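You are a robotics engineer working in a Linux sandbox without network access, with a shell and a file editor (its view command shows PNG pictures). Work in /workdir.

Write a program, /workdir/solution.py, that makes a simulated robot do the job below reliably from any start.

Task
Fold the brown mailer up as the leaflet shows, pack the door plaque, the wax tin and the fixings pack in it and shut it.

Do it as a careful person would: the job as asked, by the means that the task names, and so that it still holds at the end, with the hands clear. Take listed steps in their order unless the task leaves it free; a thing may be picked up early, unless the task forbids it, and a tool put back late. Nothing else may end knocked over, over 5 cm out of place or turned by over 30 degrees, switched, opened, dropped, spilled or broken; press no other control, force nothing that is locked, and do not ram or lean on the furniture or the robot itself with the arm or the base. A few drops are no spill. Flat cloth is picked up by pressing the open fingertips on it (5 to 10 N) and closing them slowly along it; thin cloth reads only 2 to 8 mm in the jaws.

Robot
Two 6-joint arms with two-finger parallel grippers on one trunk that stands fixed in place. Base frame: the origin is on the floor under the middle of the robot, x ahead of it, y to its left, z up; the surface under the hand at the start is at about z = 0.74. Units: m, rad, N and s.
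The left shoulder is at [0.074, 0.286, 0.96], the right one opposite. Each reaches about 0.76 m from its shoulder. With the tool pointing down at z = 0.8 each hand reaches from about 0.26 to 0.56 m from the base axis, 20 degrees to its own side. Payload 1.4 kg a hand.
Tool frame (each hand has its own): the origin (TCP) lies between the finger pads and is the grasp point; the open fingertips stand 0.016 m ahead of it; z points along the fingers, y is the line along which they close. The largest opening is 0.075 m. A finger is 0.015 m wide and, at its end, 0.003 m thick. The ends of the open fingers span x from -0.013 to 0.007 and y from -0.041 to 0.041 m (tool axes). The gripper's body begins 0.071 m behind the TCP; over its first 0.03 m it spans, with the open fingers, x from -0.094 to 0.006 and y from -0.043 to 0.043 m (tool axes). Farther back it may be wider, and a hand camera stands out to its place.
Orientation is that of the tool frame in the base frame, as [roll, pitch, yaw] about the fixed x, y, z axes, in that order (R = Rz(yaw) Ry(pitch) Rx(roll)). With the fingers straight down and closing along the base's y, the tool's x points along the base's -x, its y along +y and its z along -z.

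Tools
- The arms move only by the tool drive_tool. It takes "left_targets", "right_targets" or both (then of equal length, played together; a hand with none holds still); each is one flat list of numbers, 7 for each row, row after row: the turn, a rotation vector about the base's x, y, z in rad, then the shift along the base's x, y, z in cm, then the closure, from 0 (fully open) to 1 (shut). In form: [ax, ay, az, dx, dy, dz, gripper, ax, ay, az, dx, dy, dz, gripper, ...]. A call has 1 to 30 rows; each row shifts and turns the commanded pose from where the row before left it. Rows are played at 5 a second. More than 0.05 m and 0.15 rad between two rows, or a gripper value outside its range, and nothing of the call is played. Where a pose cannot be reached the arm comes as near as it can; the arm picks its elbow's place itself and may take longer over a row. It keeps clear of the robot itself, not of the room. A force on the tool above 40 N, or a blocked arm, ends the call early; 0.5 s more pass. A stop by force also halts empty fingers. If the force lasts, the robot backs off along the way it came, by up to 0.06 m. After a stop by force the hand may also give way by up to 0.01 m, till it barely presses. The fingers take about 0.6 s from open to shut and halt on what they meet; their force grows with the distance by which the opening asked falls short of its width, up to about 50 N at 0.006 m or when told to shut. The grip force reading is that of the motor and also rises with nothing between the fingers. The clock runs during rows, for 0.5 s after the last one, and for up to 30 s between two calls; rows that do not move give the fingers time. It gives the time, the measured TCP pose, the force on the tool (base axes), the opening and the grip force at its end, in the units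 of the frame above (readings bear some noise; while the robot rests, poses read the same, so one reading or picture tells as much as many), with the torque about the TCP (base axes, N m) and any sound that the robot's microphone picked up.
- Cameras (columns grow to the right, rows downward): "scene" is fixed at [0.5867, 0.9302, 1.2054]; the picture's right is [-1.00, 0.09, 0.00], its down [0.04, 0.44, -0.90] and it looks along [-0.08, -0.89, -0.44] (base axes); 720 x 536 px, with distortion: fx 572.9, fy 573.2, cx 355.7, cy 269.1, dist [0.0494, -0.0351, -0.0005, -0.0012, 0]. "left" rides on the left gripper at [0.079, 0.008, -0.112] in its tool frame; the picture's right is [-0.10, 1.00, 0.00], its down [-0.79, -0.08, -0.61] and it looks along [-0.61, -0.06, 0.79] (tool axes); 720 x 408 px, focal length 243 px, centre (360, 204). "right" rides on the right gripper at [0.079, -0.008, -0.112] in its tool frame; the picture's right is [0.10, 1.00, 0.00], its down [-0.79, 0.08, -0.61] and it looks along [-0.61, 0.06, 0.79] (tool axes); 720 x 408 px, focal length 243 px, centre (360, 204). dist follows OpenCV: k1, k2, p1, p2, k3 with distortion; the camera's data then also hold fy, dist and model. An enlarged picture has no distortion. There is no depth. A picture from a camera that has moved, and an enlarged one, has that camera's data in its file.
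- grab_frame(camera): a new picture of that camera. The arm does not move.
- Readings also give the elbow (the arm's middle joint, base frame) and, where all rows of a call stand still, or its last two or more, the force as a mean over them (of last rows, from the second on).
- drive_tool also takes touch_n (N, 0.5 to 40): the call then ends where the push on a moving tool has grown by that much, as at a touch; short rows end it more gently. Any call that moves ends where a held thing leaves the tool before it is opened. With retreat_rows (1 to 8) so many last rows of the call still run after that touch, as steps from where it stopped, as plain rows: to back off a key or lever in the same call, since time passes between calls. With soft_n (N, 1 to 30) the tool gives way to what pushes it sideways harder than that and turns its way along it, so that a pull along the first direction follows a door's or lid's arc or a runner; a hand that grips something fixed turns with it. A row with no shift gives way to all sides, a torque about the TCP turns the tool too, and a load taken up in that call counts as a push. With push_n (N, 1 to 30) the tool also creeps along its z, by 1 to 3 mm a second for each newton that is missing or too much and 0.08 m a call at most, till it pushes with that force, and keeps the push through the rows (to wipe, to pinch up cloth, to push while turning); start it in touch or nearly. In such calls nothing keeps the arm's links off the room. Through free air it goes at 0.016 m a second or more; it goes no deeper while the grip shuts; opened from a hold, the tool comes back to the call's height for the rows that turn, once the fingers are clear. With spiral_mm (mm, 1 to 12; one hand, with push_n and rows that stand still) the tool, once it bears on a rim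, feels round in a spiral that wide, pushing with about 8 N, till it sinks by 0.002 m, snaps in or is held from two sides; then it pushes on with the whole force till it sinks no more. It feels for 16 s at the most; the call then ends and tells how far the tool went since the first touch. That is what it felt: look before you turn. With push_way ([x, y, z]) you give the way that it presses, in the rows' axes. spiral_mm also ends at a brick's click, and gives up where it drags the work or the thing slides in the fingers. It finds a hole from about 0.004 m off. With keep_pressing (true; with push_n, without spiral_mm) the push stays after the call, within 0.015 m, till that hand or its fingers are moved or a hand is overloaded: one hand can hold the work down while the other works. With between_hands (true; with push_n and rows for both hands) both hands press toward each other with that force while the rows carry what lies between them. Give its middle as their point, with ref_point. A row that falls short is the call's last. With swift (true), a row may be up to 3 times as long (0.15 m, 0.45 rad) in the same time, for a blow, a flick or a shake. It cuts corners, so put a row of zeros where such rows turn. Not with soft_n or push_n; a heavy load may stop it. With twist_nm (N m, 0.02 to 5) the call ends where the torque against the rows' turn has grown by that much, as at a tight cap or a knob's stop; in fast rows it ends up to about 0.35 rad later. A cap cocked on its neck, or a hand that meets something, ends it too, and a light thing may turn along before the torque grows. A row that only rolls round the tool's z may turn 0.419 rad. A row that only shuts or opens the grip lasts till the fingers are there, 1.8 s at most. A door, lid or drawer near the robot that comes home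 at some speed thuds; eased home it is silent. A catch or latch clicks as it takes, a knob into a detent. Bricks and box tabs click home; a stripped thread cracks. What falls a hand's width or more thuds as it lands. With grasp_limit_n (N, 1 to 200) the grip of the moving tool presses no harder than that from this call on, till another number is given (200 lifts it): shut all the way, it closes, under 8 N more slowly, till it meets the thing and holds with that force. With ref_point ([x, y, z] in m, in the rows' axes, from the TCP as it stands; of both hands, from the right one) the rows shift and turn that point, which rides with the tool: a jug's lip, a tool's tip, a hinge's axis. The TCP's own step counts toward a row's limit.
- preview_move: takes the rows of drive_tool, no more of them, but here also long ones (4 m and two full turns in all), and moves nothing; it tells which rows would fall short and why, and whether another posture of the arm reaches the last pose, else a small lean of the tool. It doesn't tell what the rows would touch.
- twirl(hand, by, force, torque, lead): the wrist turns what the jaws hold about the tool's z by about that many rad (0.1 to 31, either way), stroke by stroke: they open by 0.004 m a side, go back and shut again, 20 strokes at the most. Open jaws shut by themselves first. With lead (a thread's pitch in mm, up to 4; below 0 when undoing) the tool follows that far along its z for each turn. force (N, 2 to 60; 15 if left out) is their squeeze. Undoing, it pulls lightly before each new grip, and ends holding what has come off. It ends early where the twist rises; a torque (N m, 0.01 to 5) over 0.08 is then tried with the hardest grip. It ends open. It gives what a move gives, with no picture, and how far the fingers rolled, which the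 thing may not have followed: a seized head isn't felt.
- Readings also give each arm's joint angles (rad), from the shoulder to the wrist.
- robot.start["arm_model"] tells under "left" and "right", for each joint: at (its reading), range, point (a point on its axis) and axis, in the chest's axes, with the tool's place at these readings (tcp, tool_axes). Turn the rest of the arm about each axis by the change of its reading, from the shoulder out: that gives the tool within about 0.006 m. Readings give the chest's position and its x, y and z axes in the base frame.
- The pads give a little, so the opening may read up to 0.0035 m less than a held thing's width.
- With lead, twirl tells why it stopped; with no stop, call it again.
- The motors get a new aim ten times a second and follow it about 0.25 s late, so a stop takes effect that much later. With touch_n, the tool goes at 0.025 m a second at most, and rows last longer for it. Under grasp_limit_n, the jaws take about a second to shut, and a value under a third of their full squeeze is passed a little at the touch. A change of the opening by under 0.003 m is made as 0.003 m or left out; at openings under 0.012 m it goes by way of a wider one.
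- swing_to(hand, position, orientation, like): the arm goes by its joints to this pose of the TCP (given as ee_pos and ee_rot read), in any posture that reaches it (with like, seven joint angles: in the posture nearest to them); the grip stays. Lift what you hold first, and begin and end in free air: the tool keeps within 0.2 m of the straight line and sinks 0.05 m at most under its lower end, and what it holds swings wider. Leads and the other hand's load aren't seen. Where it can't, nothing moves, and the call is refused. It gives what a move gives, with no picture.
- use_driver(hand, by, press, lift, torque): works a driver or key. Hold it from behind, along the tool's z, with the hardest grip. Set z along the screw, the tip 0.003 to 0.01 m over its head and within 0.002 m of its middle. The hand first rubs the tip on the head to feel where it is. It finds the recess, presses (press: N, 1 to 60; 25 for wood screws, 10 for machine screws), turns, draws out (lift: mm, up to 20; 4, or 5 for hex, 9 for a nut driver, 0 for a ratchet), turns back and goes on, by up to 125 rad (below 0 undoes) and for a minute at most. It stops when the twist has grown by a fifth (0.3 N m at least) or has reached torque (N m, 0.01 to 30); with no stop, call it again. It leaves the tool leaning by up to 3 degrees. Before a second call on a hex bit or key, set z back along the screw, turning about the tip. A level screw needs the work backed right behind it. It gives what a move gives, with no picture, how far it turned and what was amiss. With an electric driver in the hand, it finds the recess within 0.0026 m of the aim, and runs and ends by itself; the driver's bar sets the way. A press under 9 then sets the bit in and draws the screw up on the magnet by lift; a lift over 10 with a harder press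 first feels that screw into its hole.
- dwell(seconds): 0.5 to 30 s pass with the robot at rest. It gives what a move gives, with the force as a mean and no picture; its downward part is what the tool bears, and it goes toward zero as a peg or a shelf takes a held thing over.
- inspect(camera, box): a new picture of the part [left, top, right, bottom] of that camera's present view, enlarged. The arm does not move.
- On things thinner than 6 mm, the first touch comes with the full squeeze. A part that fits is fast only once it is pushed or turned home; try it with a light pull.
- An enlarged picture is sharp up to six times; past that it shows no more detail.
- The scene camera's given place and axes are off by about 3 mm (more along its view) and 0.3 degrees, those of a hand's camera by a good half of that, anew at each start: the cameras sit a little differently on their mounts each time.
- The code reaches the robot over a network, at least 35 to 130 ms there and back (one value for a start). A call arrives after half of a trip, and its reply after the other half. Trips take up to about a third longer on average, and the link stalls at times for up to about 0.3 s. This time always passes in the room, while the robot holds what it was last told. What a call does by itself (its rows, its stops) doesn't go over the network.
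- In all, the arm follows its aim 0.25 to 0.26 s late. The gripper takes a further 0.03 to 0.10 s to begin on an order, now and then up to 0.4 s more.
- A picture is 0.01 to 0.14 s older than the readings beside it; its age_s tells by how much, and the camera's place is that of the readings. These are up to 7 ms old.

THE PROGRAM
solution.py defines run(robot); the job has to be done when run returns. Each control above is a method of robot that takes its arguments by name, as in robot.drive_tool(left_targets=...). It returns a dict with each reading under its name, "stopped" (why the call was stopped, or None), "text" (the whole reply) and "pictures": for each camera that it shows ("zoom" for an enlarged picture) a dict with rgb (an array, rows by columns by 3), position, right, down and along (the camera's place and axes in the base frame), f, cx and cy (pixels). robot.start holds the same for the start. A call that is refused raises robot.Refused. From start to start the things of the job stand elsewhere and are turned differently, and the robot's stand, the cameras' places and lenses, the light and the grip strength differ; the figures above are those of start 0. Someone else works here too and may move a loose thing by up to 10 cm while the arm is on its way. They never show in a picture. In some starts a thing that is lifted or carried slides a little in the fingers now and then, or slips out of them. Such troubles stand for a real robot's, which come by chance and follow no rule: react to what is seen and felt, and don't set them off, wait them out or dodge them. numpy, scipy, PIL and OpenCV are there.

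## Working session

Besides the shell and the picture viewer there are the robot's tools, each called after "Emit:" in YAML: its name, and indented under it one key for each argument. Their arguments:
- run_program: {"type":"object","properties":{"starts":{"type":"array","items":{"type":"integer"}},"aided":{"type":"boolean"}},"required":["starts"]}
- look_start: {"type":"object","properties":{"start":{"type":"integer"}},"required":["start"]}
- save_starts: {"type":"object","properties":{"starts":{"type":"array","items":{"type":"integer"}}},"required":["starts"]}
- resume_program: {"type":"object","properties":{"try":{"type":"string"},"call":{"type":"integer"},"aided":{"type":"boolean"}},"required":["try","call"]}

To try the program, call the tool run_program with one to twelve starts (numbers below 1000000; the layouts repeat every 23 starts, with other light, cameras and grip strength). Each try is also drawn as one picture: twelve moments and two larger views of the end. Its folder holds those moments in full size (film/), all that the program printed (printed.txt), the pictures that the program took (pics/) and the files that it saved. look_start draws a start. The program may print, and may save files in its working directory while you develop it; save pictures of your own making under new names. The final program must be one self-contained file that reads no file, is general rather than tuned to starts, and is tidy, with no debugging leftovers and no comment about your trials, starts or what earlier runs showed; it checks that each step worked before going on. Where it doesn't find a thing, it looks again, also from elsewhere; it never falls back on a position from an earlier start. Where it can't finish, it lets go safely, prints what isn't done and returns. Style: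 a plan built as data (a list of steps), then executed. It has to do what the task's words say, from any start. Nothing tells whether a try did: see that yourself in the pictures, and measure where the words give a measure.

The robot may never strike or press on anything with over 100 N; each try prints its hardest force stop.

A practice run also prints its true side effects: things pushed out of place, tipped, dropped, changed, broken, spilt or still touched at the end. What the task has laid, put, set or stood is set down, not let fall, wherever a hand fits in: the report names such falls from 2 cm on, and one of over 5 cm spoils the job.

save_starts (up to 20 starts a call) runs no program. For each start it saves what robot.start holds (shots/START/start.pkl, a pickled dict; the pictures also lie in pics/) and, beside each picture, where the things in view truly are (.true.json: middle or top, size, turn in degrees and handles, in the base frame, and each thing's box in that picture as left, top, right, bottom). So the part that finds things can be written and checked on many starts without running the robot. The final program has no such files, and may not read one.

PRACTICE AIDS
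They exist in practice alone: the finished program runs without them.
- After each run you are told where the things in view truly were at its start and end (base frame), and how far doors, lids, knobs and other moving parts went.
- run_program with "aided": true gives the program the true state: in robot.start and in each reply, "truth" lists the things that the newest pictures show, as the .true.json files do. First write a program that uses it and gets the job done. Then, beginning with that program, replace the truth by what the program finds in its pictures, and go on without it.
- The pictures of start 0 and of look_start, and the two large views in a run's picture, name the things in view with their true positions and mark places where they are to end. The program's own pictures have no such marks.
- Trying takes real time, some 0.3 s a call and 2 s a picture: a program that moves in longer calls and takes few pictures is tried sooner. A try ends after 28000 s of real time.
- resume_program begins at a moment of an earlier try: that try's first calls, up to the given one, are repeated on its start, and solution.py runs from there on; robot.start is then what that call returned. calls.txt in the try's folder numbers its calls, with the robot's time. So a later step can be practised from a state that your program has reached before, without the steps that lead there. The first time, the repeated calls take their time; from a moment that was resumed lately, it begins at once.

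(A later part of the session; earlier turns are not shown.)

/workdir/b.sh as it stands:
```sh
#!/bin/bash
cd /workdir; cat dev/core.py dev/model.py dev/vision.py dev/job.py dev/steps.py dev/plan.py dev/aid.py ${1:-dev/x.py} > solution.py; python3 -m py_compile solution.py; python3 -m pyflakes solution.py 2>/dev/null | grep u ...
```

```bash
cd /workdir && sed -n 1,310p dev/steps.py
```

```text
def leaning(heading, lean, side):
    """Fingers that point down, lean toward a heading (rad) and sideways (degrees), and close across that heading."""
    ahead = turn(UP * heading)[:, 0]
    return turn(ahead * np.radians(side)) @ turn(cross(ahead, UP) * np.radians(lean)) @ frame(-UP, -ahead)


def arc(m, hinge, panel, point, angles, axes, moment=0.0, step=0.012):
    """Waypoints that keep the fingertips on a point of a panel while a crease folds through these angles."""
    parent, way, crease, _ = PANELS[hinge]
    ways = []
    for angle, twist in zip(angles, np.broadcast_to(moment, len(angles))):
        tip = m.bent({hinge: angle}).at(point, panel)
        swing = cross(m.along([way[1], -way[0], 0], parent), tip - m.at([way[0] * crease, way[1] * crease, 0], parent))
        ways.append(Way(tip, axes(angle), force=swing * twist / (swing @ swing), step=step))
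    return ways


def sweep(start, end, pitch):
    """Angles from just past start to end, at most pitch apart."""
    return np.linspace(start, end, max(2, int(np.ceil(abs(end - start) / pitch)) + 1))[1:]


class Job(Hands):
    """The steps of the plan."""

    def find_mailer(self):
        self.home("left", "right")
        views = [self.eyes.view(name) for name in ("scene", *HANDS)[:1 + 2 * self.attempt]]
        self.mailer = find_blank(views)
        self.look()

    def survey(self, hand):
        """Look at the blank from many sides, to learn how far the hand is from where it reads."""
        body, arm = self.body, self.body.arms[hand]
        self.home(HANDS[hand == "left"])
        for pose in SURVEY[hand]:
            tip, axes = self.mailer.at([0, 55, 0]) + pose[:3] + UP * 0.02 * self.attempt, WORLD.tool(*pose[3:])
            for shift in (0, 0.05, -0.05, 0.1):
                place = tip + unit((tip - arm.points[0]) * [1, 1, 0]) * shift
                q = arm.at_ease(place, axes)
                if q is not None and q[2] > 0.8 and body.clearance(hand, q[None], 0).min() > 0.035:
                    self.fly(hand, place, axes)
                    self.look(extra=hand)
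                    break
            if self.eyes.count(hand) >= 7:
                break
        self.home(hand)
        self.note("free", hand)
        if self.eyes.count(hand) < 5:
            raise Trouble(f"the {hand} camera does not see the blank well")

    def drag(self, point, places, force):
        """Press a fingertip on the card and draw it through these places."""
        tip = self.mailer.at([*point, HALF_CARD])
        self.pin("left", tuple(point), self.easy("left", tip), force, (0, 0, 0.03))
        ways = []
        for place in places:
            place = np.r_[place[:2], tip[2]]
            pull = (unit(place - tip) * 0.45 - UP) * force
            ways += [Way(force=pull)] * (not ways) + [Way(place, self.easy("left", place), force=pull, step=0.016)]
            tip = place
        self.body.move(left=ways + [Way(force=-UP * force)])
        self.note("dragged", "left")
        self.release("left")

    def shift(self, goal):
        """Slide the flat blank without turning it; the card follows the finger only in part."""
        m = self.mailer
        way = np.r_[goal - m.centre[:2], 0]
        way *= min(1.35, 0.17 / np.linalg.norm(way))
        point = np.array([-20, 30]) - (m.axes.T @ way)[:2] * 150
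        self.drag(point, [m.at([*point, 0]) + way], 12)
        self.mailer = Mailer(m.centre + way / 1.35, m.yaw)

    def swivel(self, by):
        """Turn the flat blank by drawing its left wing round the point on which its weight lets it pivot."""
        m = self.mailer
        point, pivot = ((-108, 243) if by > 0 else (-145, 205)), m.at([90, -40, 0])
        lever, by = m.at([*point, 0]) - pivot, np.clip(by * 1.35, -12, 22)
        self.drag(point, [pivot + turn(UP * np.radians(a)) @ lever for a in np.linspace(0, by, 4)[1:]], 8)
        self.mailer = Mailer(pivot + turn(UP * np.radians(by / 1.35)) @ (m.centre - pivot), m.yaw + by / 1.35)

    def lay_out(self, x, y, yaw):
        """Bring the flat blank to where both hands can work on it."""
        self.home("right")
        for _ in range(22):
            m = self.mailer
            turning = abs(yaw - m.yaw) > 3
            goal = np.array([np.interp(m.yaw, [-60, -35], ends) for ends in ((0.35, x + 0.01), (0.29, y))] if turning else [x, y])
            if np.linalg.norm(goal - m.centre[:2]) > (0.045 if turning else 0.008):
                self.shift(goal)
            elif turning:
                self.swivel(yaw - m.yaw)
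            else:
                return
            self.look()

    def pin_base(self):
        self.pin("right", (-35, -25), self.mailer.tool(92, 36, -90), 18, (0, 0, 0.04))

    def raise_lid(self):
        """Bend the flat lid up by the tuck's edge with the tip of an open finger, till its crease takes a set."""
        self.pin_base()
        self.look()
        body, m = self.body, self.mailer
        out = m.along([0, 1, 0])
        axes = frame(-UP - 0.1 * out, m.along([-1, 0, 0]))
        across = axes[:, 1] * np.sign(axes[:, 1] @ out) * OPEN / 2

        def stance(part, effort=1.0, down=0.0):
            back, lid, tuck, slant = [np.interp(part, [0, 1, 2], [0, *values]) for values in ((6, 1), (14, 32), (8, 8.5), (0.23, 0.26))]
            bent = m.bent({"back": back, "lid": lid, "tuck": tuck})
            force = bent.along([0, -1, slant], "tuck") * np.interp(part, [0.2, 1], [7, 10.5]) * effort - UP * down
            return Way(bent.at([-55, 336, -1.2], "tuck") - across, axes, force=np.r_[force, cross(across, force)],
                       step=np.interp(part, [0.04, 0.2, 0.6], [0.001, 0.003, 0.006]))

        first = stance(0)
        self.fly("left", first.tip + out * 0.011 + UP * 0.016, axes, 0)
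        body.settle("left")
        body.move(left=[Way(first.tip + out * 0.011, step=0.003), Way(force=-UP * 2), Way()])
        self.note("down", "left")
        body.move(left=[Way(first.tip, step=0.003)] + [stance(0, effort, 2.5) for effort in np.linspace(0, 1, 5)] + [Way()])
        self.note("in", "left")
        body.move(left=[stance(0, down=1.2), stance(0)] + [stance(part) for part in (0.04, 0.2, 0.6, 1)])
        self.note("yield", "left")
        body.move(left=[stance(part) for part in (1.5, 2)])
        body.wait(4)
        self.note("held", "left", "right")
        rest = stance(0.6, 0)
        body.move(left=[stance(1, 0.6), rest, Way(rest.tip + out * 0.02), Way(rest.tip + out * 0.02 + UP * 0.03)])
        body.sync("left")
        self.look({"back": 0, "lid": 9, "tuck": 1})
        self.note("free", "left")

    def stand_back(self):
        """Slip a finger under the tuck and swing lid and back wall up."""
        self.pin_base()
        body, m, point = self.body, self.mailer, (-72, 305, -5)

        def axes(angle):
            return m.tool(np.interp(angle, [10, 85], [-10, -35]), 26, -90)

        start, under = m.angles["back"], min(12, (m.at([0, 305, 0], "tuck")[2] - TABLE) * 1000 - 6)
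        self.fly("left", m.at([-107, 305, -under], "tuck"), axes(start))
        body.move(left=[Way(m.at([-72, 305, -under], "tuck"))])
        body.move(left=[Way(m.bent({"lid": 22}).at(point, "tuck"), force=UP)] +
                  arc(m.bent({"lid": 30, "tuck": 2}), "back", "tuck", point, sweep(start, 90, 15), axes, 0.3, 0.016))
        self.note("up", "left")
        body.wait(3)
        ways = arc(m.bent({"lid": 14}), "back", "tuck", point, (85, 65, 42), axes, 0, 0.02)
        body.move(left=ways + [Way(ways[-1].tip + m.along([-0.03, 0.02, 0]))])
        self.release("right")
        self.look({"back": 45, "lid": 12, "tuck": 1})
        self.note("free", "left")

    def overfold(self, hand, wall, point, axes, top):
        """Push a standing wall well past upright and hold it there, so that it springs back to nearly upright."""
        body, m = self.body, self.mailer
        angles = sweep(m.angles[wall], top, 10)
        body.move(**{hand: arc(m, wall, wall, point, [m.angles[wall] + 2], axes) +
                     arc(m, wall, wall, point, angles, axes, np.interp(angles, [135, 148], [0.3, 0.6]), 0.008)})
        body.settle(hand, within=0.002)
        body.wait(8)
        self.note("held", "left", "right")
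        body.move(**{hand: arc(m, wall, wall, point, np.linspace(top - 10, 0.6 * top - 8, 4), axes)})

    def fold_back(self):
        body, m, point = self.body, self.mailer, (0, 130, -4)

        def axes(angle):
            return m.tool(-70, np.interp(angle, [60, 150], [32, 70]), -80)

        self.pin("right", (40, -48), m.tool(92, 33, -90), 18, (0, -0.03, 0.04))
        first = m.bent({"back": m.angles["back"] - 8}).at(point, "back")
        self.fly("left", first + m.along([-0.02, 0.075, 0.025]), axes(m.angles["back"]))
        body.move(left=[Way(first + m.along([-0.01, 0.04, 0.01]), step=0.02), Way(first)])
        self.note("behind", "left")
        self.overfold("left", "back", point, axes, 151)
        self.back_off("left", (-0.01, 0.05, 0.04))
        self.release("right")
        self.look({"back": 88, "lid": 0, "tuck": 0, "left back ear": -20, "right back ear": -20})
        self.note("free", "left")

    def crease_front(self, top=38):
        """Pin the front wall and swing the rest of the box up by its tuck, so that the front crease takes a set."""
        body, m = self.body, self.mailer

        def stance(angle, height=314, pull=1.0):
            reared = m.tipped((0, -66.4, 0), m.along([np.radians(angle), 0, 0]))
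            axes = turn(m.along([np.radians(angle + m.angles["back"] + m.angles["lid"] - 90), 0, 0])) @ m.tool(0, 48, 0)
            return Way(reared.at([-5, height, 0], "tuck"), axes, force=reared.along(UP) * pull * np.interp(angle, [0, 14], [0, 2.8]))

        self.pin("right", (40, -85), m.tool(92, 36, -90), 14, (0, -0.05, 0.04))
        first = stance(0, 360)
        self.fly("left", first.tip, first.axes, 0.2)
        body.move(left=[stance(0), Way(grip=1)], squeeze=20)
        self.note("grasp", "left", "right")
        body.move(left=[stance(angle) for angle in np.linspace(0, top, 5)[1:]])
        body.wait(4)
        self.note("reared", "left", "right")
        body.move(left=[stance(angle, pull=0.3) for angle in (top * 0.8, top * 0.6)])
        self.release("right")
        body.move(left=[stance(angle, pull=0.2) for angle in (top * 0.3, 0)] + [Way(grip=0.4), stance(0, 365)])
        self.look({"front": 19})
        self.note("free", "left", "right")

    def fold_front(self):
        body, m, arm = self.body, self.mailer, self.body.arms["right"]

        def axes(angle):
            return m.tool(95, np.interp(angle, [60, 138], [29, 48]), 90)

        self.pin("left", (-40, 8), m.tool(15, 82, 15), 22, (-0.02, -0.01, 0.1), above=0.03)
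        start = m.at([55, -152, 16])
        self.fly("right", start, axes(0))
        if m.angles["front"] < 30:
            body.move(right=[Way(np.r_[start[:2], TABLE], step=0.004), Way(force=-UP * 2.5), Way()])
            self.note("table", "right")
            low = np.r_[start[:2], arm.pose()[0][2] + 0.006]
            body.move(right=[Way(low, force=np.zeros(3)), Way(low + m.along([0, 0.03, 0]), step=0.008)])
        self.overfold("right", "front", (55, -122, -4), axes, 136)
        self.back_off("right", (0, -0.05, 0.03))
        self.release("left")
        self.look({"front": 76})
        self.note("free", "right")

    def slide(self, hold, places, leave=None):
        """Slide the box by its front wall through these places; leave is the way to go from it then."""
        hand = hold[0]
        self.hold_front(*hold)
        if not self.body.arms[HANDS[hand == "left"]].busy:
            self.home(HANDS[hand == "left"])
        m, ways = self.mailer, []
        for place in places[-1:] if self.attempt and abs(m.yaw - places[-1][2]) < 30 else places:
            for x, y, yaw in np.linspace(np.r_[m.centre[:2], m.yaw], place, 5)[1:]:
                m = Mailer((x, y), yaw, m.angles)
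                ways.append(self.on_front(hand, m))
        self.body.move(**{hand: ways})
        self.mailer = m
        self.note("there", hand)
        if leave:
            self.release(hand)
        self.look()
        if leave:
            self.back_off(hand, leave)
        self.note("free", hand)

    def fold_ear(self, side, wall, early, late, top):
        """Sweep an ear round with one finger; early and late are the hand's attitudes at the start and the end."""
        body, m, sign, ear = self.body, self.mailer, SIDES[side], f"{side} {wall} ear"
        if side == "left":
            self.pin("right", (70, -5), m.tool(160, 42, 90), 18, (0.1, 0, 0.08))
        else:
            self.release("right")
            self.pin("left", (-40, -10), m.tool(20, 65, 0), 16, (0, 0.03, 0.12))

        def stance(angle, moment=0.1):
            upright = m.bent({wall: np.interp(angle, [30, 100], [m.angles[wall], 84])})
            point = (sign * 151, (1 if wall == "back" else -1) * np.interp(angle, [30, 120], [92, 82]), -4)
            axes = m.tool(*np.add(early, np.subtract(late, early) * np.clip(angle / 128, 0, 1)))
            return arc(upright, ear, ear, point, [angle], lambda _: axes, moment, 0.009)[0]

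        start, top = m.angles[ear], top + 6 * self.attempt
        first, behind = stance(start, 0), -unit(m.along(UP, ear) * [1, 1, 0])
        self.fly(side, first.tip + behind * 0.036 + UP * 0.008, first.axes)
        body.move(**{side: [Way(first.tip + behind * 0.015)]})
        body.settle(side, within=0.002)
        body.move(**{side: [first] + [stance(angle) for angle in sweep(start, top, 14)]})
        body.wait(6)
        self.note("top", side)
        ways = [stance(angle, 0) for angle in np.linspace(top - 15, 70, 4)]
        body.move(**{side: ways + [Way(ways[-1].tip - ways[-1].axes[:, 2] * 0.03)]})
        self.look({ear: 84})
        self.note("free", side)

    def raise_side(self, side, hold):
        """Tip the box up by its front wall, slip a finger under the side and push that up."""
        self.hold_front(*hold)
        body, m, sign, holder = self.body, self.mailer, SIDES[side], hold[0]
        wall, panel, point = side + " outer", side + " inner", (sign * 238, -30, -4)

        def axes(angle):
            return m.tool(90 + sign * np.interp(angle, [0, 90], [78, 85]), np.interp(angle, [0, 90], [30, 42]), sign * 90)

        start = m.angles[wall]
        under = m.at([sign * 238, -30, 9]) if start < 12 else m.at([sign * 238, -30, -14], panel)
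        self.fly(side, under + m.along([sign * 0.05, -0.005, 0.015 * (start < 12)]), axes(start))
        if start < 12:
            body.move(**{holder: [self.on_front(holder, m, lift=0.025), self.on_front(holder, m, lift=0.05)]})
            body.move(**{side: [Way(under + m.along([sign * 0.03, 0, 0.002])), Way(under)]})
            self.note("under", side, holder)
            body.move(**{holder: [self.on_front(holder, m, lift=0.025), self.on_front(holder, m), self.on_front(holder, m, press=5)],
                         side: arc(m, wall, panel, point, (5, 8, 10), axes, 0.1)})
        else:
            body.move(**{side: [Way(under)], holder: [self.on_front(holder, m, press=5)]})
        body.move(**{side: arc(m, wall, panel, point, sweep(max(start, 10), 90, 14), axes, 0.2, 0.014)})
        body.wait(6)
        self.note("up", side, holder)
        ways = arc(m, wall, panel, point, (75, 60, 42), axes, 0, 0.016)
        body.move(**{side: ways + [Way(ways[-1].tip + m.along([sign * 0.04, 0, 0]))]})
        self.look({wall: 42})
        self.note("free", side)

    def right_back(self, hold):
        """Hook a finger over the tuck and draw the back wall upright."""
        self.hold_front(*hold)
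        body, m = self.body, self.mailer
```

```bash
cd /workdir && sed -n 311,620p dev/steps.py
```

```text
        def stance(angle, height=312):
            return Way(m.bent({"back": angle}).at([-50, height, -14], "tuck"), m.tool(78, np.interp(angle, [55, 95], [56, 68]), 0), step=0.02)

        start = m.angles["back"] - 3
        first = stance(start, 355)
        self.fly("left", first.tip, first.axes)
        body.move(left=[stance(angle) for angle in np.linspace(start, 94 + 3 * self.attempt, 4)])
        self.note("drawn", "left")
        body.move(left=[stance(82), stance(74), stance(74, 360)])
        self.look({"back": 87, "lid": 2})
        self.note("free", "left")

    def roll_side(self, side, hold=None, gap=0.056):
        """Push the inner wall over the top with one finger, straddle the side, and seat its tabs."""
        if hold:
            self.hold_front(*hold)
        else:
            self.hold_side(HANDS[side == "left"])
            self.release(side)
            self.look()
        body, m, sign = self.body, self.mailer, SIDES[side]
        wall, panel, out = side + " outer", side + " inner", m.along([sign, 0, 0])

        def stance(fold, moment=0.2):
            bent = m.bent({wall: min(90 + fold, 90), side + " top": max(fold, 0), panel: 0})
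            axes = self.astride(side, 0, 0, dip=np.interp(fold, [-45, 0, 80], [42, 62, 90]), lean=np.interp(fold, [0, 80], [28, 35])).axes
            across = axes[:, 1] * np.sign(axes[:, 1] @ out) * gap / 2
            force = bent.along(UP, panel) * moment / np.interp(fold, [0, 10], [0.124, 0.051])
            return Way(bent.at([sign * 232, 5, -4], panel) + across, axes, force=np.r_[force, cross(-across, force)], step=0.01)

        start = m.angles[wall] - 90
        first = stance(start - 8, 0)
        self.fly(side, first.tip + out * 0.045, first.axes, grip_for(gap))
        body.move(**{side: [first] + [stance(fold) for fold in np.linspace(start + 5, 0, 4)]})
        self.note("upright", side)
        body.move(**{side: [stance(fold) for fold in (10, 25, 40, 55, 70, 82)]})
        self.note("82", side)
        body.move(**{side: [self.astride(side, *way) for way in ((87, 70, None, 3), (86, 50, None, 3), (86, 30, None, 1), (95, 29, grip_for(0.032)))]}, squeeze=200)
        self.note("32", side)
        self.seat_tabs(side)
        body.move(**{side: [Way(), Way()]}, squeeze=40)
        body.arms[side].busy = ("side",)
        self.known.update({wall: 89, side + " top": 81, panel: 99, side + " front ear": 90, side + " back ear": 90})
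        self.mailer = m.bent(self.known)
        self.note("free", side)

    def seat_tabs(self, side):
        """Pinch the doubled wall so that its tabs stand over their slots, ease the pinch, and press them in with the palm."""
        body = self.body
        for attempt in range(6):
            body.heard = ""
            body.move(**{side: [self.astride(side, 105, 28, 1), Way(), Way()]}, squeeze=200)
            body.wait(1)
            self.note("shut", side)
            if body.arms[side].gap < 0.005:
                break
            if body.arms[side].gap > 0.0105:
                body.move(**{side: [self.astride(side, 102, 24, grip_for(0.02))]})
                continue
            body.move(**{side: [Way()] * 3}, squeeze=3)
            body.move(**{side: [self.astride(side, 105, w, force=force) for w, force in ((19, 0), (14, 3), (13, 8), (13, 12 + attempt))]})
            for _ in range(3):
                body.wait(2)
                self.note("palm", side)
                if "click" in body.heard:
                    return body.move(**{side: [self.astride(side, 105, 22)]})
            body.move(**{side: [self.astride(side, 105, 28, grip_for(0.014))]})
        raise Trouble(f"the {side} tabs do not click")

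    def spot(self, view, name, near, within):
        """Where a view shows a thing, on the board or on the table, or None."""
        score, centre, heading = find_thing(view, name, near, within, BOARD + THICK)
        if score > 0.2 and (self.in_box(centre) or not on_board(view, name, centre, heading)):
            score, centre, heading = find_thing(view, name, centre, 0.03, TABLE + THICK + 0.003 * self.in_box(centre))
        self.found(name, score, centre, heading)
        return (centre, heading) if score > 0.45 else None

    def in_box(self, point):
        return bool((np.abs((point - self.mailer.centre) @ self.mailer.axes)[:2] < [0.095, 0.06]).all())

    def locate(self, name):
        for pose in OVER_THINGS:
            self.fly("right", np.array(pose[:3]), WORLD.tool(*pose[3:]))
            view = self.eyes.view("right")
            for other in THINGS:
                if other not in self.packed and other not in self.places:
                    place = self.spot(view, other, np.array([0.4, -0.1, 0]), 0.36)
                    if place:
                        self.places[other] = place
            if name in self.places:
                return
        raise Trouble(f"the {name} is not to be seen")

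    def grasp_of(self, name, centre, heading):
        """A hand and its attitude on a thing: as nearly as one reaches the attitude that it needs in the box."""
        length, width, _, side = THINGS[name]
        choices = [(abs(lean - 28) + 2 * abs(tilt - side / 2) + 14 * (hand == "left"), hand, way, lean, tilt) for hand in HANDS
                   for way in heading + np.arange(0, 6.2, np.pi if length > width else np.pi / 4)
                   for lean in (28, 36, 20, 12, 4, -4) for tilt in (side / 2, -5, 5, -11, 11)]
        self.body.obstacles = self.mailer.slabs()
        for _, hand, way, lean, tilt in sorted(choices):
            axes, arm = leaning(way, lean, tilt), self.body.arms[hand]
            joints = arm.at_ease(centre, axes)
            if joints is not None and self.body.clearance(hand, joints[None], OPEN)[0, 2:].min() > 0.008 and arm.at_ease(centre + UP * 0.045, axes) is not None:
                log("grasp", name, hand, round(np.degrees(way)), lean, tilt, np.round(joints, 2))
                return hand, axes
        raise Trouble(f"the {name} is out of reach")

    def pick(self, name):
        """Look at the thing again from just above it, since it may have been moved, then take it."""
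        body, (length, width) = self.body, THINGS[name][:2]
        for _ in range(6):
            if name not in self.places:
                self.locate(name)
            expected, heading = self.places[name]
            if self.in_box(expected):
                self.packed[name] = self.places.pop(name)
                return
            hand, axes = self.grasp_of(name, expected, heading)
            over, arm = np.r_[expected[:2], BOARD + 0.032], body.arms[hand]
            self.home(HANDS[hand == "left"])
            self.fly(hand, over + UP * 0.022, axes, grip_for(width + 0.022))
            body.move(**{hand: [Way(over, step=0.008)]})
            body.settle(hand)
            place = self.spot(self.eyes.view(hand), name, expected, 0.11)
            del self.places[name]
            if place:
                askew = (place[1] - heading + np.pi / 2) % np.pi - np.pi / 2 if length > width else 0
                if np.linalg.norm(place[0] - expected) < 0.015 and abs(askew) < 0.15:
                    break
                self.places[name] = place
            body.move(**{hand: [Way(over + UP * 0.025)]})
        else:
            raise Trouble(f"the {name} does not stay put")
        centre, axes = place[0], turn(UP * askew) @ axes
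        low = centre + UP * (abs(axes[2, 1]) * (width / 2 + 0.011) - 0.006)
        body.move(**{hand: [Way(np.r_[centre[:2], centre[2] + 0.022], axes, step=0.006), Way(low + UP * 0.006, step=0.007), Way(low, step=0.003), Way(force=-UP * 2), Way()]})
        self.note("board", hand)
        floor = arm.pose()[0][2] - low[2] + centre[2] - 0.006 - 0.002
        body.move(**{hand: [Way(np.r_[centre[:2], arm.pose()[0][2] + 0.001], force=np.zeros(3)), Way(grip=1)]}, squeeze=14)
        body.wait(0.5)
        self.note("grasp", hand)
        if abs(arm.gap - width) > 0.007:
            raise Trouble(f"the {name} is not in the hand")
        along = axes.T @ unit(cross(axes[:, 1], UP))
        arm.load = [(*along * k, width * 400) for k in np.linspace(-1, 1, 4) * (length - width * 0.7) * 500]
        arm.busy = ("thing", name, *arm.pose()[:2], floor)
        body.move(**{hand: [Way(centre + UP * 0.05)]})

    def put(self, hand, name):
        body, m, arm, (_, width, u, side) = self.body, self.mailer, self.body.arms[hand], THINGS[name]

        def above(w, ahead=0.0, **more):
            tilt = side + (hand == "right") * np.interp(w, [75, 112], [0, 10])
            return Way(m.at([u, 2 - ahead * 1000, w]), leaning(np.radians(m.yaw + 90), 28, tilt), **more)

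        first = above(112)
        self.fly(hand, first.tip, first.axes)
        self.note("over", hand)
        if abs(arm.gap - width) > 0.007:
            raise Trouble(f"the {name} has slipped out of the hand")
        ahead = self.overhang(hand, name)
        body.move(**{hand: [above(88, ahead)]})
        body.settle(hand, within=0.002)
        body.move(**{hand: [above(16, ahead), above(5, ahead, step=0.004), Way(force=-UP * 3), Way()]})
        self.note("down", hand)
        arm.load, arm.busy = [], None
        body.move(**{hand: [Way(grip=grip_for(width + 0.008), force=np.zeros(3)), Way(), above(30, ahead), above(100, step=0.016)]})
        self.packed[name] = m.at([u, 0, 10]), np.radians(m.yaw + 90)

    def overhang(self, hand, name):
        """How far the middle of the held thing lies ahead of the fingertips, seen as if it still lay where it was taken."""
        arm, view = self.body.arms[hand], self.eyes.view(hand)
        _, _, tip, axes, floor = arm.busy
        back = axes @ arm.pose()[1].T
        view.place, view.axes, view.balls = tip + back @ (view.place - arm.pose()[0]), back @ view.axes, (view.balls[0] @ back.T, view.balls[1])
        score, centre, _ = find_thing(view, name, tip, 0.03, floor + THICK)
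        ahead = unit(cross(axes[:, 1], UP))
        ahead = (centre - tip) @ ahead * np.sign(ahead @ -axes[:, 0])
        log("overhang", round(score, 2), round(ahead * 1000, 1))
        return float(np.clip(ahead, -0.02, 0.02)) if score > 0.35 else 0.0

    def pack(self, name):
        if not any(arm.load for arm in self.body.arms.values()):
            for hand in HANDS:
                self.home(hand)
            self.look()
            self.pick(name)
        for hand, arm in self.body.arms.items():
            if arm.load:
                self.put(hand, name)
                self.spot(self.eyes.view(hand), name, self.packed[name][0], 0.05)
                self.note("free", hand)

    def fold_wing(self, side, hold, gap=0.062):
        """Sweep a wing round with one finger while the other comes behind the lid, then squeeze it well over."""
        self.hold_front(*hold)
        self.look()
        body, m, sign, wing = self.body, self.mailer, SIDES[side], side + " wing"
        axes = m.tool(180, 12, 0) if side == "right" else m.tool(0, 40, 180)

        def stance(out, ahead, height, push=(0, 0), gap=gap):
            across = m.along([0, 0, gap / 2], "lid")
            force = m.along([sign * push[0], 0, push[1]], "lid")
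            return Way(m.at([sign * (97 + out), 139.5 + height, ahead], "lid") - across, axes, grip_for(gap), np.r_[force, cross(across, force)], 0.009)

        first = stance(50, -20, 58)
        self.fly(side, first.tip, axes, first.grip)
        body.settle(side, within=0.002)
        self.note("behind", side)
        ways = []
        for angle, radius, height, give in ((0, 50, 58, 0), (20, 50, 58, 8), (45, 50, 58, 11), (70, 50, 58, 11), (90, 47, 62, 6), (115, 48, 66, 0), (135, 55, 70, 0)):
            c, s = np.cos(np.radians(angle)), np.sin(np.radians(angle))
            ways += [stance(radius * c + 3 * s, radius * s - 3 * c + give, height, np.array([-s, c]) * 160 / radius * min(1, angle / 20)), Way()]
        body.move(**{side: ways})
        self.note("135", side)
        body.move(**{side: [stance(-48, 34, 70, gap=0.046), stance(-52, 26, 70, gap=0.029), Way()]})
        body.wait(6)
        self.note("held", side)
        body.move(**{side: [stance(-36, 27, 68, gap=0.034), stance(-15, 32, 66, gap=0.044), stance(25, 34, 64, gap=0.048)]})
        self.look({wing: 89})
        self.note("free", side)

    def crease_tuck(self, hold, top=104):
        """Take the tuck by its end and roll it over."""
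        self.hold_front(*hold)
        body, m = self.body, self.mailer

        def stance(angle, u=74, moment=0.0):
            axes = turn(m.along([np.radians(m.angles["back"] + m.angles["lid"] + angle - 90), 0, 0])) @ m.tool(180, 10, 0)
            return Way(m.bent({"tuck": angle}).at([u, 300, 0], "tuck"), axes, force=np.r_[0, 0, 0, m.along([moment, 0, 0])])

        start = m.angles["tuck"]
        first = stance(start, 120)
        self.fly("right", first.tip, first.axes, 0.45)
        body.move(right=[stance(start)])
        body.settle("right", within=0.002)
        body.move(right=[Way(grip=1)], squeeze=40)
        self.note("grasp", "right")
        body.move(right=[stance(angle, moment=0.26) for angle in sweep(start, top, 21)])
        body.wait(6)
        self.note("held", "right")
        body.move(right=[stance(80), stance(58), Way(grip=0.65), Way(), stance(58, 125)])
        self.look({"tuck": 57})
        self.note("free", "right")

    def back_stop(self, gap=0.06):
        """Stand one finger on the table behind the back wall and the other against that wall's top."""
        body, m = self.body, self.mailer
        axes = m.tool(191, 32, 90)
        foot = -axes[:, 1] * np.sign(axes[2, 1]) * (gap / 2 + 0.002)
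        self.fly("right", m.at([40, 95, 20]) - foot, axes, grip_for(gap))
        body.move(right=[Way(m.at([18, 90, 7]) - foot)])
        body.settle("right", within=0.002)
        body.arms["right"].busy = ("pin", None, (0.02, 0.02, 0.02))
        body.move(right=[Way(m.at([18, 81, 6]) - foot, step=0.004), Way(m.at([18, 81, -1.5]) - foot, step=0.004)] +
                  [Way(force=np.r_[-UP * force, cross(foot, -UP * force)]) for force in (3, 10)])
        self.look()
        self.note("free", "right")

    def shut_lid(self):
        """Fold the tuck between the fingertips, one on it and one on the lid, lead it in behind the front wall and press the lid down."""
        self.back_stop()
        body, m = self.body, self.mailer

        def attitude(dip):
            axes = m.tool(90, dip, 90)
            return axes, axes[:, 1] * np.sign(axes[:, 1] @ m.along([0, 1, 0]))

        def pinching(lid, tuck, dip, push=0.0):
            bent, (axes, across) = m.bent({"lid": lid, "tuck": tuck}), attitude(dip)
            near, normal = bent.at([0, 309, -2], "tuck"), bent.along(UP, "lid")
            gap = min((bent.at([0, 269, -2], "lid") - near) @ normal / (across @ normal) + np.interp(tuck, [60, 115], [0.025, 0.002]), 0.07)
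            return Way(near + across * gap / 2, axes, grip_for(gap), bent.along([0, -push, push / 4], "lid"), 0.008)

        def pressing(lid, dip, gap, along, down):
            bent, (axes, across) = m.bent({"lid": lid}), attitude(dip)
            force = bent.along([0, -along, down], "lid")
            return Way(bent.at([0, 227, -2], "lid") - across * gap / 2, axes, grip_for(gap), np.r_[force, cross(across * gap / 2, force) * (along < 4)], 0.008)

        lid, tuck = m.angles["lid"], m.angles["tuck"]
        first = pinching(lid, tuck, 80)
        self.fly("left", first.tip + UP * 0.03, first.axes, first.grip)
        body.settle("left", within=0.002)
        for way in ((lid, tuck, 80), (18, 78, 83, 3), (28, 96, 84, 5), (37, 110, 80, 7), (45, 120, 73, 8), (54, 120, 66, 8)):
            body.move(left=[pinching(*way)])
            self.note(str(way[:2]), "left")
        for way in ((62, 61, 0.045, 7, 2), (70, 59, 0.045, 7, 3), (76, 64, 0.046, 5, 3), (80, 76, 0.05, 3, 4), (84, 86, 0.058, 1, 5), (90, 86, 0.062, 0, 6), (90, 86, 0.062, 0, 11)):
            body.move(left=[pressing(*way)])
            self.note(str(way[:2]), "left")
        body.wait(8)
        self.back_off("left", (0, 0, 0.06))
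        self.release("right")
        self.mailer = m.bent({"lid": 58})
        body.wait(3)
        self.look({"lid": 91, "tuck": 90})
        self.note("free", "left")
```

```bash
cd /workdir && ./b.sh && wc -l solution.py
```

```text
(no output)
```

Emit:
run_program:
  starts: [23,26]
  aided: true

```text
start 23: the program ran to its end; ended at 1020 s after 564 calls; force stops 0; side effects: none; picture: runs/083_start23/film.png
truly, at the start (base frame, m): brown mailer middle [0.434, 0.152, 0.741], turned -29.0 degrees; door plaque middle [0.393, -0.33, 0.765], turned 16.0 degrees; brown mailer inside top [0.435, 0.155, 0.743], turned -29.0 degrees; wax tin middle [0.374, -0.252, 0.765], turned 13.0 degrees; fixings pack middle [0.356, -0.174, 0.765], turned 8.0 degrees; brown mailer left front ear middle [0.266, 0.128, 0.741], turned to -0.0 degrees (shut 90.0, open 0.0); brown mailer front wall middle [0.384, 0.062, 0.741], turned to 0.0 degrees (shut 90.0, open 0.0); order board middle [0.374, -0.252, 0.748], turned 13.0 degrees; brown mailer left outer wall middle [0.307, 0.222, 0.741], turned to -0.0 degrees (shut 90.0, open 0.0); brown mailer left wall top middle [0.272, 0.241, 0.741], turned to 0.0 degrees (shut 90.0, open 0.0); brown mailer left inner wall middle [0.237, 0.26, 0.741], turned to -0.0 degrees (shut 90.0, open 0.0); brown mailer left back ear middle [0.365, 0.306, 0.741], turned to 0.0 degrees (shut 90.0, open 0.0); brown mailer right front ear middle [0.502, -0.003, 0.741], turned to -0.0 degrees (shut 90.0, open 0.0); brown mailer back wall middle [0.484, 0.242, 0.741], turned to -0.0 degrees (shut 90.0, open 0.0); brown mailer right outer wall middle [0.56, 0.082, 0.741], turned to 0.0 degrees (shut 90.0, open 0.0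); brown mailer right wall top middle [0.595, 0.062, 0.741], turned to 0.0 degrees (shut 90.0, open 0.0)
truly, at the end (base frame, m): brown mailer middle [0.383, 0.141, 0.741], turned -95.0 degrees; order board middle [0.374, -0.252, 0.748], turned 13.0 degrees; brown mailer left wall top middle [0.392, 0.246, 0.815], turned to 80.7 degrees (shut 90.0, open 0.0); brown mailer left front ear middle [0.355, 0.249, 0.777], turned to 89.6 degrees (shut 90.0, open 0.0); brown mailer right wall top middle [0.374, 0.036, 0.815], turned to 82.0 degrees (shut 90.0, open 0.0); brown mailer left outer wall middle [0.392, 0.249, 0.778], turned to 89.7 degrees (shut 90.0, open 0.0); brown mailer left inner wall middle [0.392, 0.242, 0.78], turned to 98.7 degrees (shut 90.0, open 0.0); brown mailer left lid wing middle [0.392, 0.238, 0.785], turned to 90.3 degrees (shut 90.0, open 0.0); brown mailer right outer wall middle [0.374, 0.033, 0.778], turned to 89.7 degrees (shut 90.0, open 0.0); brown mailer right front ear middle [0.337, 0.04, 0.777], turned to 89.6 degrees (shut 90.0, open 0.0); brown mailer right inner wall middle [0.374, 0.04, 0.779], turned to 97.4 degrees (shut 90.0, open 0.0); brown mailer lid middle [0.383, 0.141, 0.812], turned to 91.0 degrees (shut 90.0, open 0.0); brown mailer front wall middle [0.316, 0.147, 0.778], turned to 89.3 degrees (shut 90.0, open 0.0); brown mailer tuck flap middle [0.319, 0.147, 0.777], turned to 88.7 degrees (shut 90.0, open 0.0); brown mailer back wall middle [0.448, 0.136, 0.778], turned to 91.0 degrees (shut 90.0, open 0.0)
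truly, parts that move: brown mailer left front ear turns from 90 (shut) to 0 (open) degrees: -0 at the start, -0 to 139.7 on the way, 89.6 at the end; brown mailer front wall turns from 90 (shut) to 0 (open) degrees: 0 at the start, 0 to 133.6 on the way, 89.3 at the end; brown mailer left outer wall turns from 90 (shut) to 0 (open) degrees: -0 at the start, -0 to 90.3 on the way, 89.7 at the end; brown mailer left wall top turns from 90 (shut) to 0 (open) degrees: 0 at the start, 0 to 99.2 on the way, 80.7 at the end; brown mailer left inner wall turns from 90 (shut) to 0 (open) degrees: -0 at the start, -0 to 110.9 on the way, 98.7 at the end; brown mailer left back ear turns from 90 (shut) to 0 (open) degrees: 0 at the start, -31.8 to 140.5 on the way, 89.6 at the end; brown mailer right front ear turns from 90 (shut) to 0 (open) degrees: -0 at the start, -0 to 146.5 on the way, 89.6 at the end; brown mailer back wall turns from 90 (shut) to 0 (open) degrees: -0 at the start, -0 to 148.1 on the way, 91 at the end
Trouble while trying to pack the door plaque: stopped in row 5 (right hand): the held thing left the tool; the commanded pose is now the measured one
The mailer is folded, packed and shut.

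start 26: the program ran to its end; ended at 1069 s after 596 calls; force stops 0; side effects: none; picture: runs/083_start26/film.png
truly, at the start (base frame, m): brown mailer middle [0.421, 0.084, 0.741], turned -78.0 degrees; door plaque middle [0.324, -0.145, 0.765], turned -173.0 degrees; brown mailer inside top [0.425, 0.085, 0.743], turned -78.0 degrees; wax tin middle [0.329, -0.225, 0.765], turned -176.0 degrees; fixings pack middle [0.334, -0.305, 0.765], turned 179.0 degrees; brown mailer front wall middle [0.32, 0.063, 0.741], turned to 0.0 degrees (shut 90.0, open 0.0); order board middle [0.329, -0.225, 0.748], turned -176.0 degrees; brown mailer left front ear middle [0.293, 0.196, 0.741], turned to -0.0 degrees (shut 90.0, open 0.0); brown mailer left outer wall middle [0.391, 0.226, 0.741], turned to 0.0 degrees (shut 90.0, open 0.0); brown mailer right front ear middle [0.349, -0.069, 0.741], turned to -0.0 degrees (shut 90.0, open 0.0); brown mailer left wall top middle [0.383, 0.265, 0.741], turned to 0.0 degrees (shut 90.0, open 0.0); brown mailer back wall middle [0.522, 0.106, 0.741], turned to -0.0 degrees (shut 90.0, open 0.0); brown mailer right outer wall middle [0.451, -0.057, 0.741], turned to 0.0 degrees (shut 90.0, open 0.0); brown mailer right inner wall middle [0.467, -0.135, 0.741], turned to 0.0 degrees (shut 90.0, open 0.0); brown mailer left inner wall middle [0.374, 0.304, 0.741], turned to 0.0 degrees (shut 90.0, open 0.0); brown mailer right wall top middle [0.459, -0.096, 0.741], turned to 0.0 degrees (shut 90.0, open 0.0)
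truly, at the end (base frame, m): brown mailer middle [0.38, 0.136, 0.741], turned -96.0 degrees; order board middle [0.329, -0.225, 0.748], turned -176.0 degrees; brown mailer left wall top middle [0.391, 0.24, 0.815], turned to 80.7 degrees (shut 90.0, open 0.0); brown mailer left front ear middle [0.355, 0.244, 0.777], turned to 89.6 degrees (shut 90.0, open 0.0); brown mailer right wall top middle [0.368, 0.031, 0.815], turned to 81.9 degrees (shut 90.0, open 0.0); brown mailer left outer wall middle [0.392, 0.243, 0.778], turned to 89.7 degrees (shut 90.0, open 0.0); brown mailer left inner wall middle [0.391, 0.236, 0.78], turned to 98.6 degrees (shut 90.0, open 0.0); brown mailer right outer wall middle [0.367, 0.028, 0.778], turned to 89.7 degrees (shut 90.0, open 0.0); brown mailer right inner wall middle [0.368, 0.035, 0.779], turned to 97.5 degrees (shut 90.0, open 0.0); brown mailer lid middle [0.38, 0.135, 0.812], turned to 91.0 degrees (shut 90.0, open 0.0); brown mailer front wall middle [0.313, 0.143, 0.778], turned to 89.3 degrees (shut 90.0, open 0.0); brown mailer tuck flap middle [0.316, 0.143, 0.777], turned to 88.7 degrees (shut 90.0, open 0.0); brown mailer back wall middle [0.445, 0.128, 0.778], turned to 91.0 degrees (shut 90.0, open 0.0)
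truly, parts that move: brown mailer front wall turns from 90 (shut) to 0 (open) degrees: 0 at the start, 0 to 127.7 on the way, 89.3 at the end; brown mailer left front ear turns from 90 (shut) to 0 (open) degrees: -0 at the start, -0 to 138.9 on the way, 89.6 at the end; brown mailer left outer wall turns from 90 (shut) to 0 (open) degrees: 0 at the start, 0 to 90.3 on the way, 89.7 at the end; brown mailer right front ear turns from 90 (shut) to 0 (open) degrees: -0 at the start, -0 to 141.6 on the way, 89.6 at the end; brown mailer left wall top turns from 90 (shut) to 0 (open) degrees: 0 at the start, 0 to 99.1 on the way, 80.7 at the end; brown mailer back wall turns from 90 (shut) to 0 (open) degrees: -0 at the start, -0 to 148.6 on the way, 91 at the end; brown mailer right outer wall turns from 90 (shut) to 0 (open) degrees: 0 at the start, 0 to 90 on the way, 89.7 at the end; brown mailer right inner wall turns from 90 (shut) to 0 (open) degrees: 0 at the start, 0 to 110.8 on the way, 97.5 at the end
The mailer is folded, packed and shut.
```

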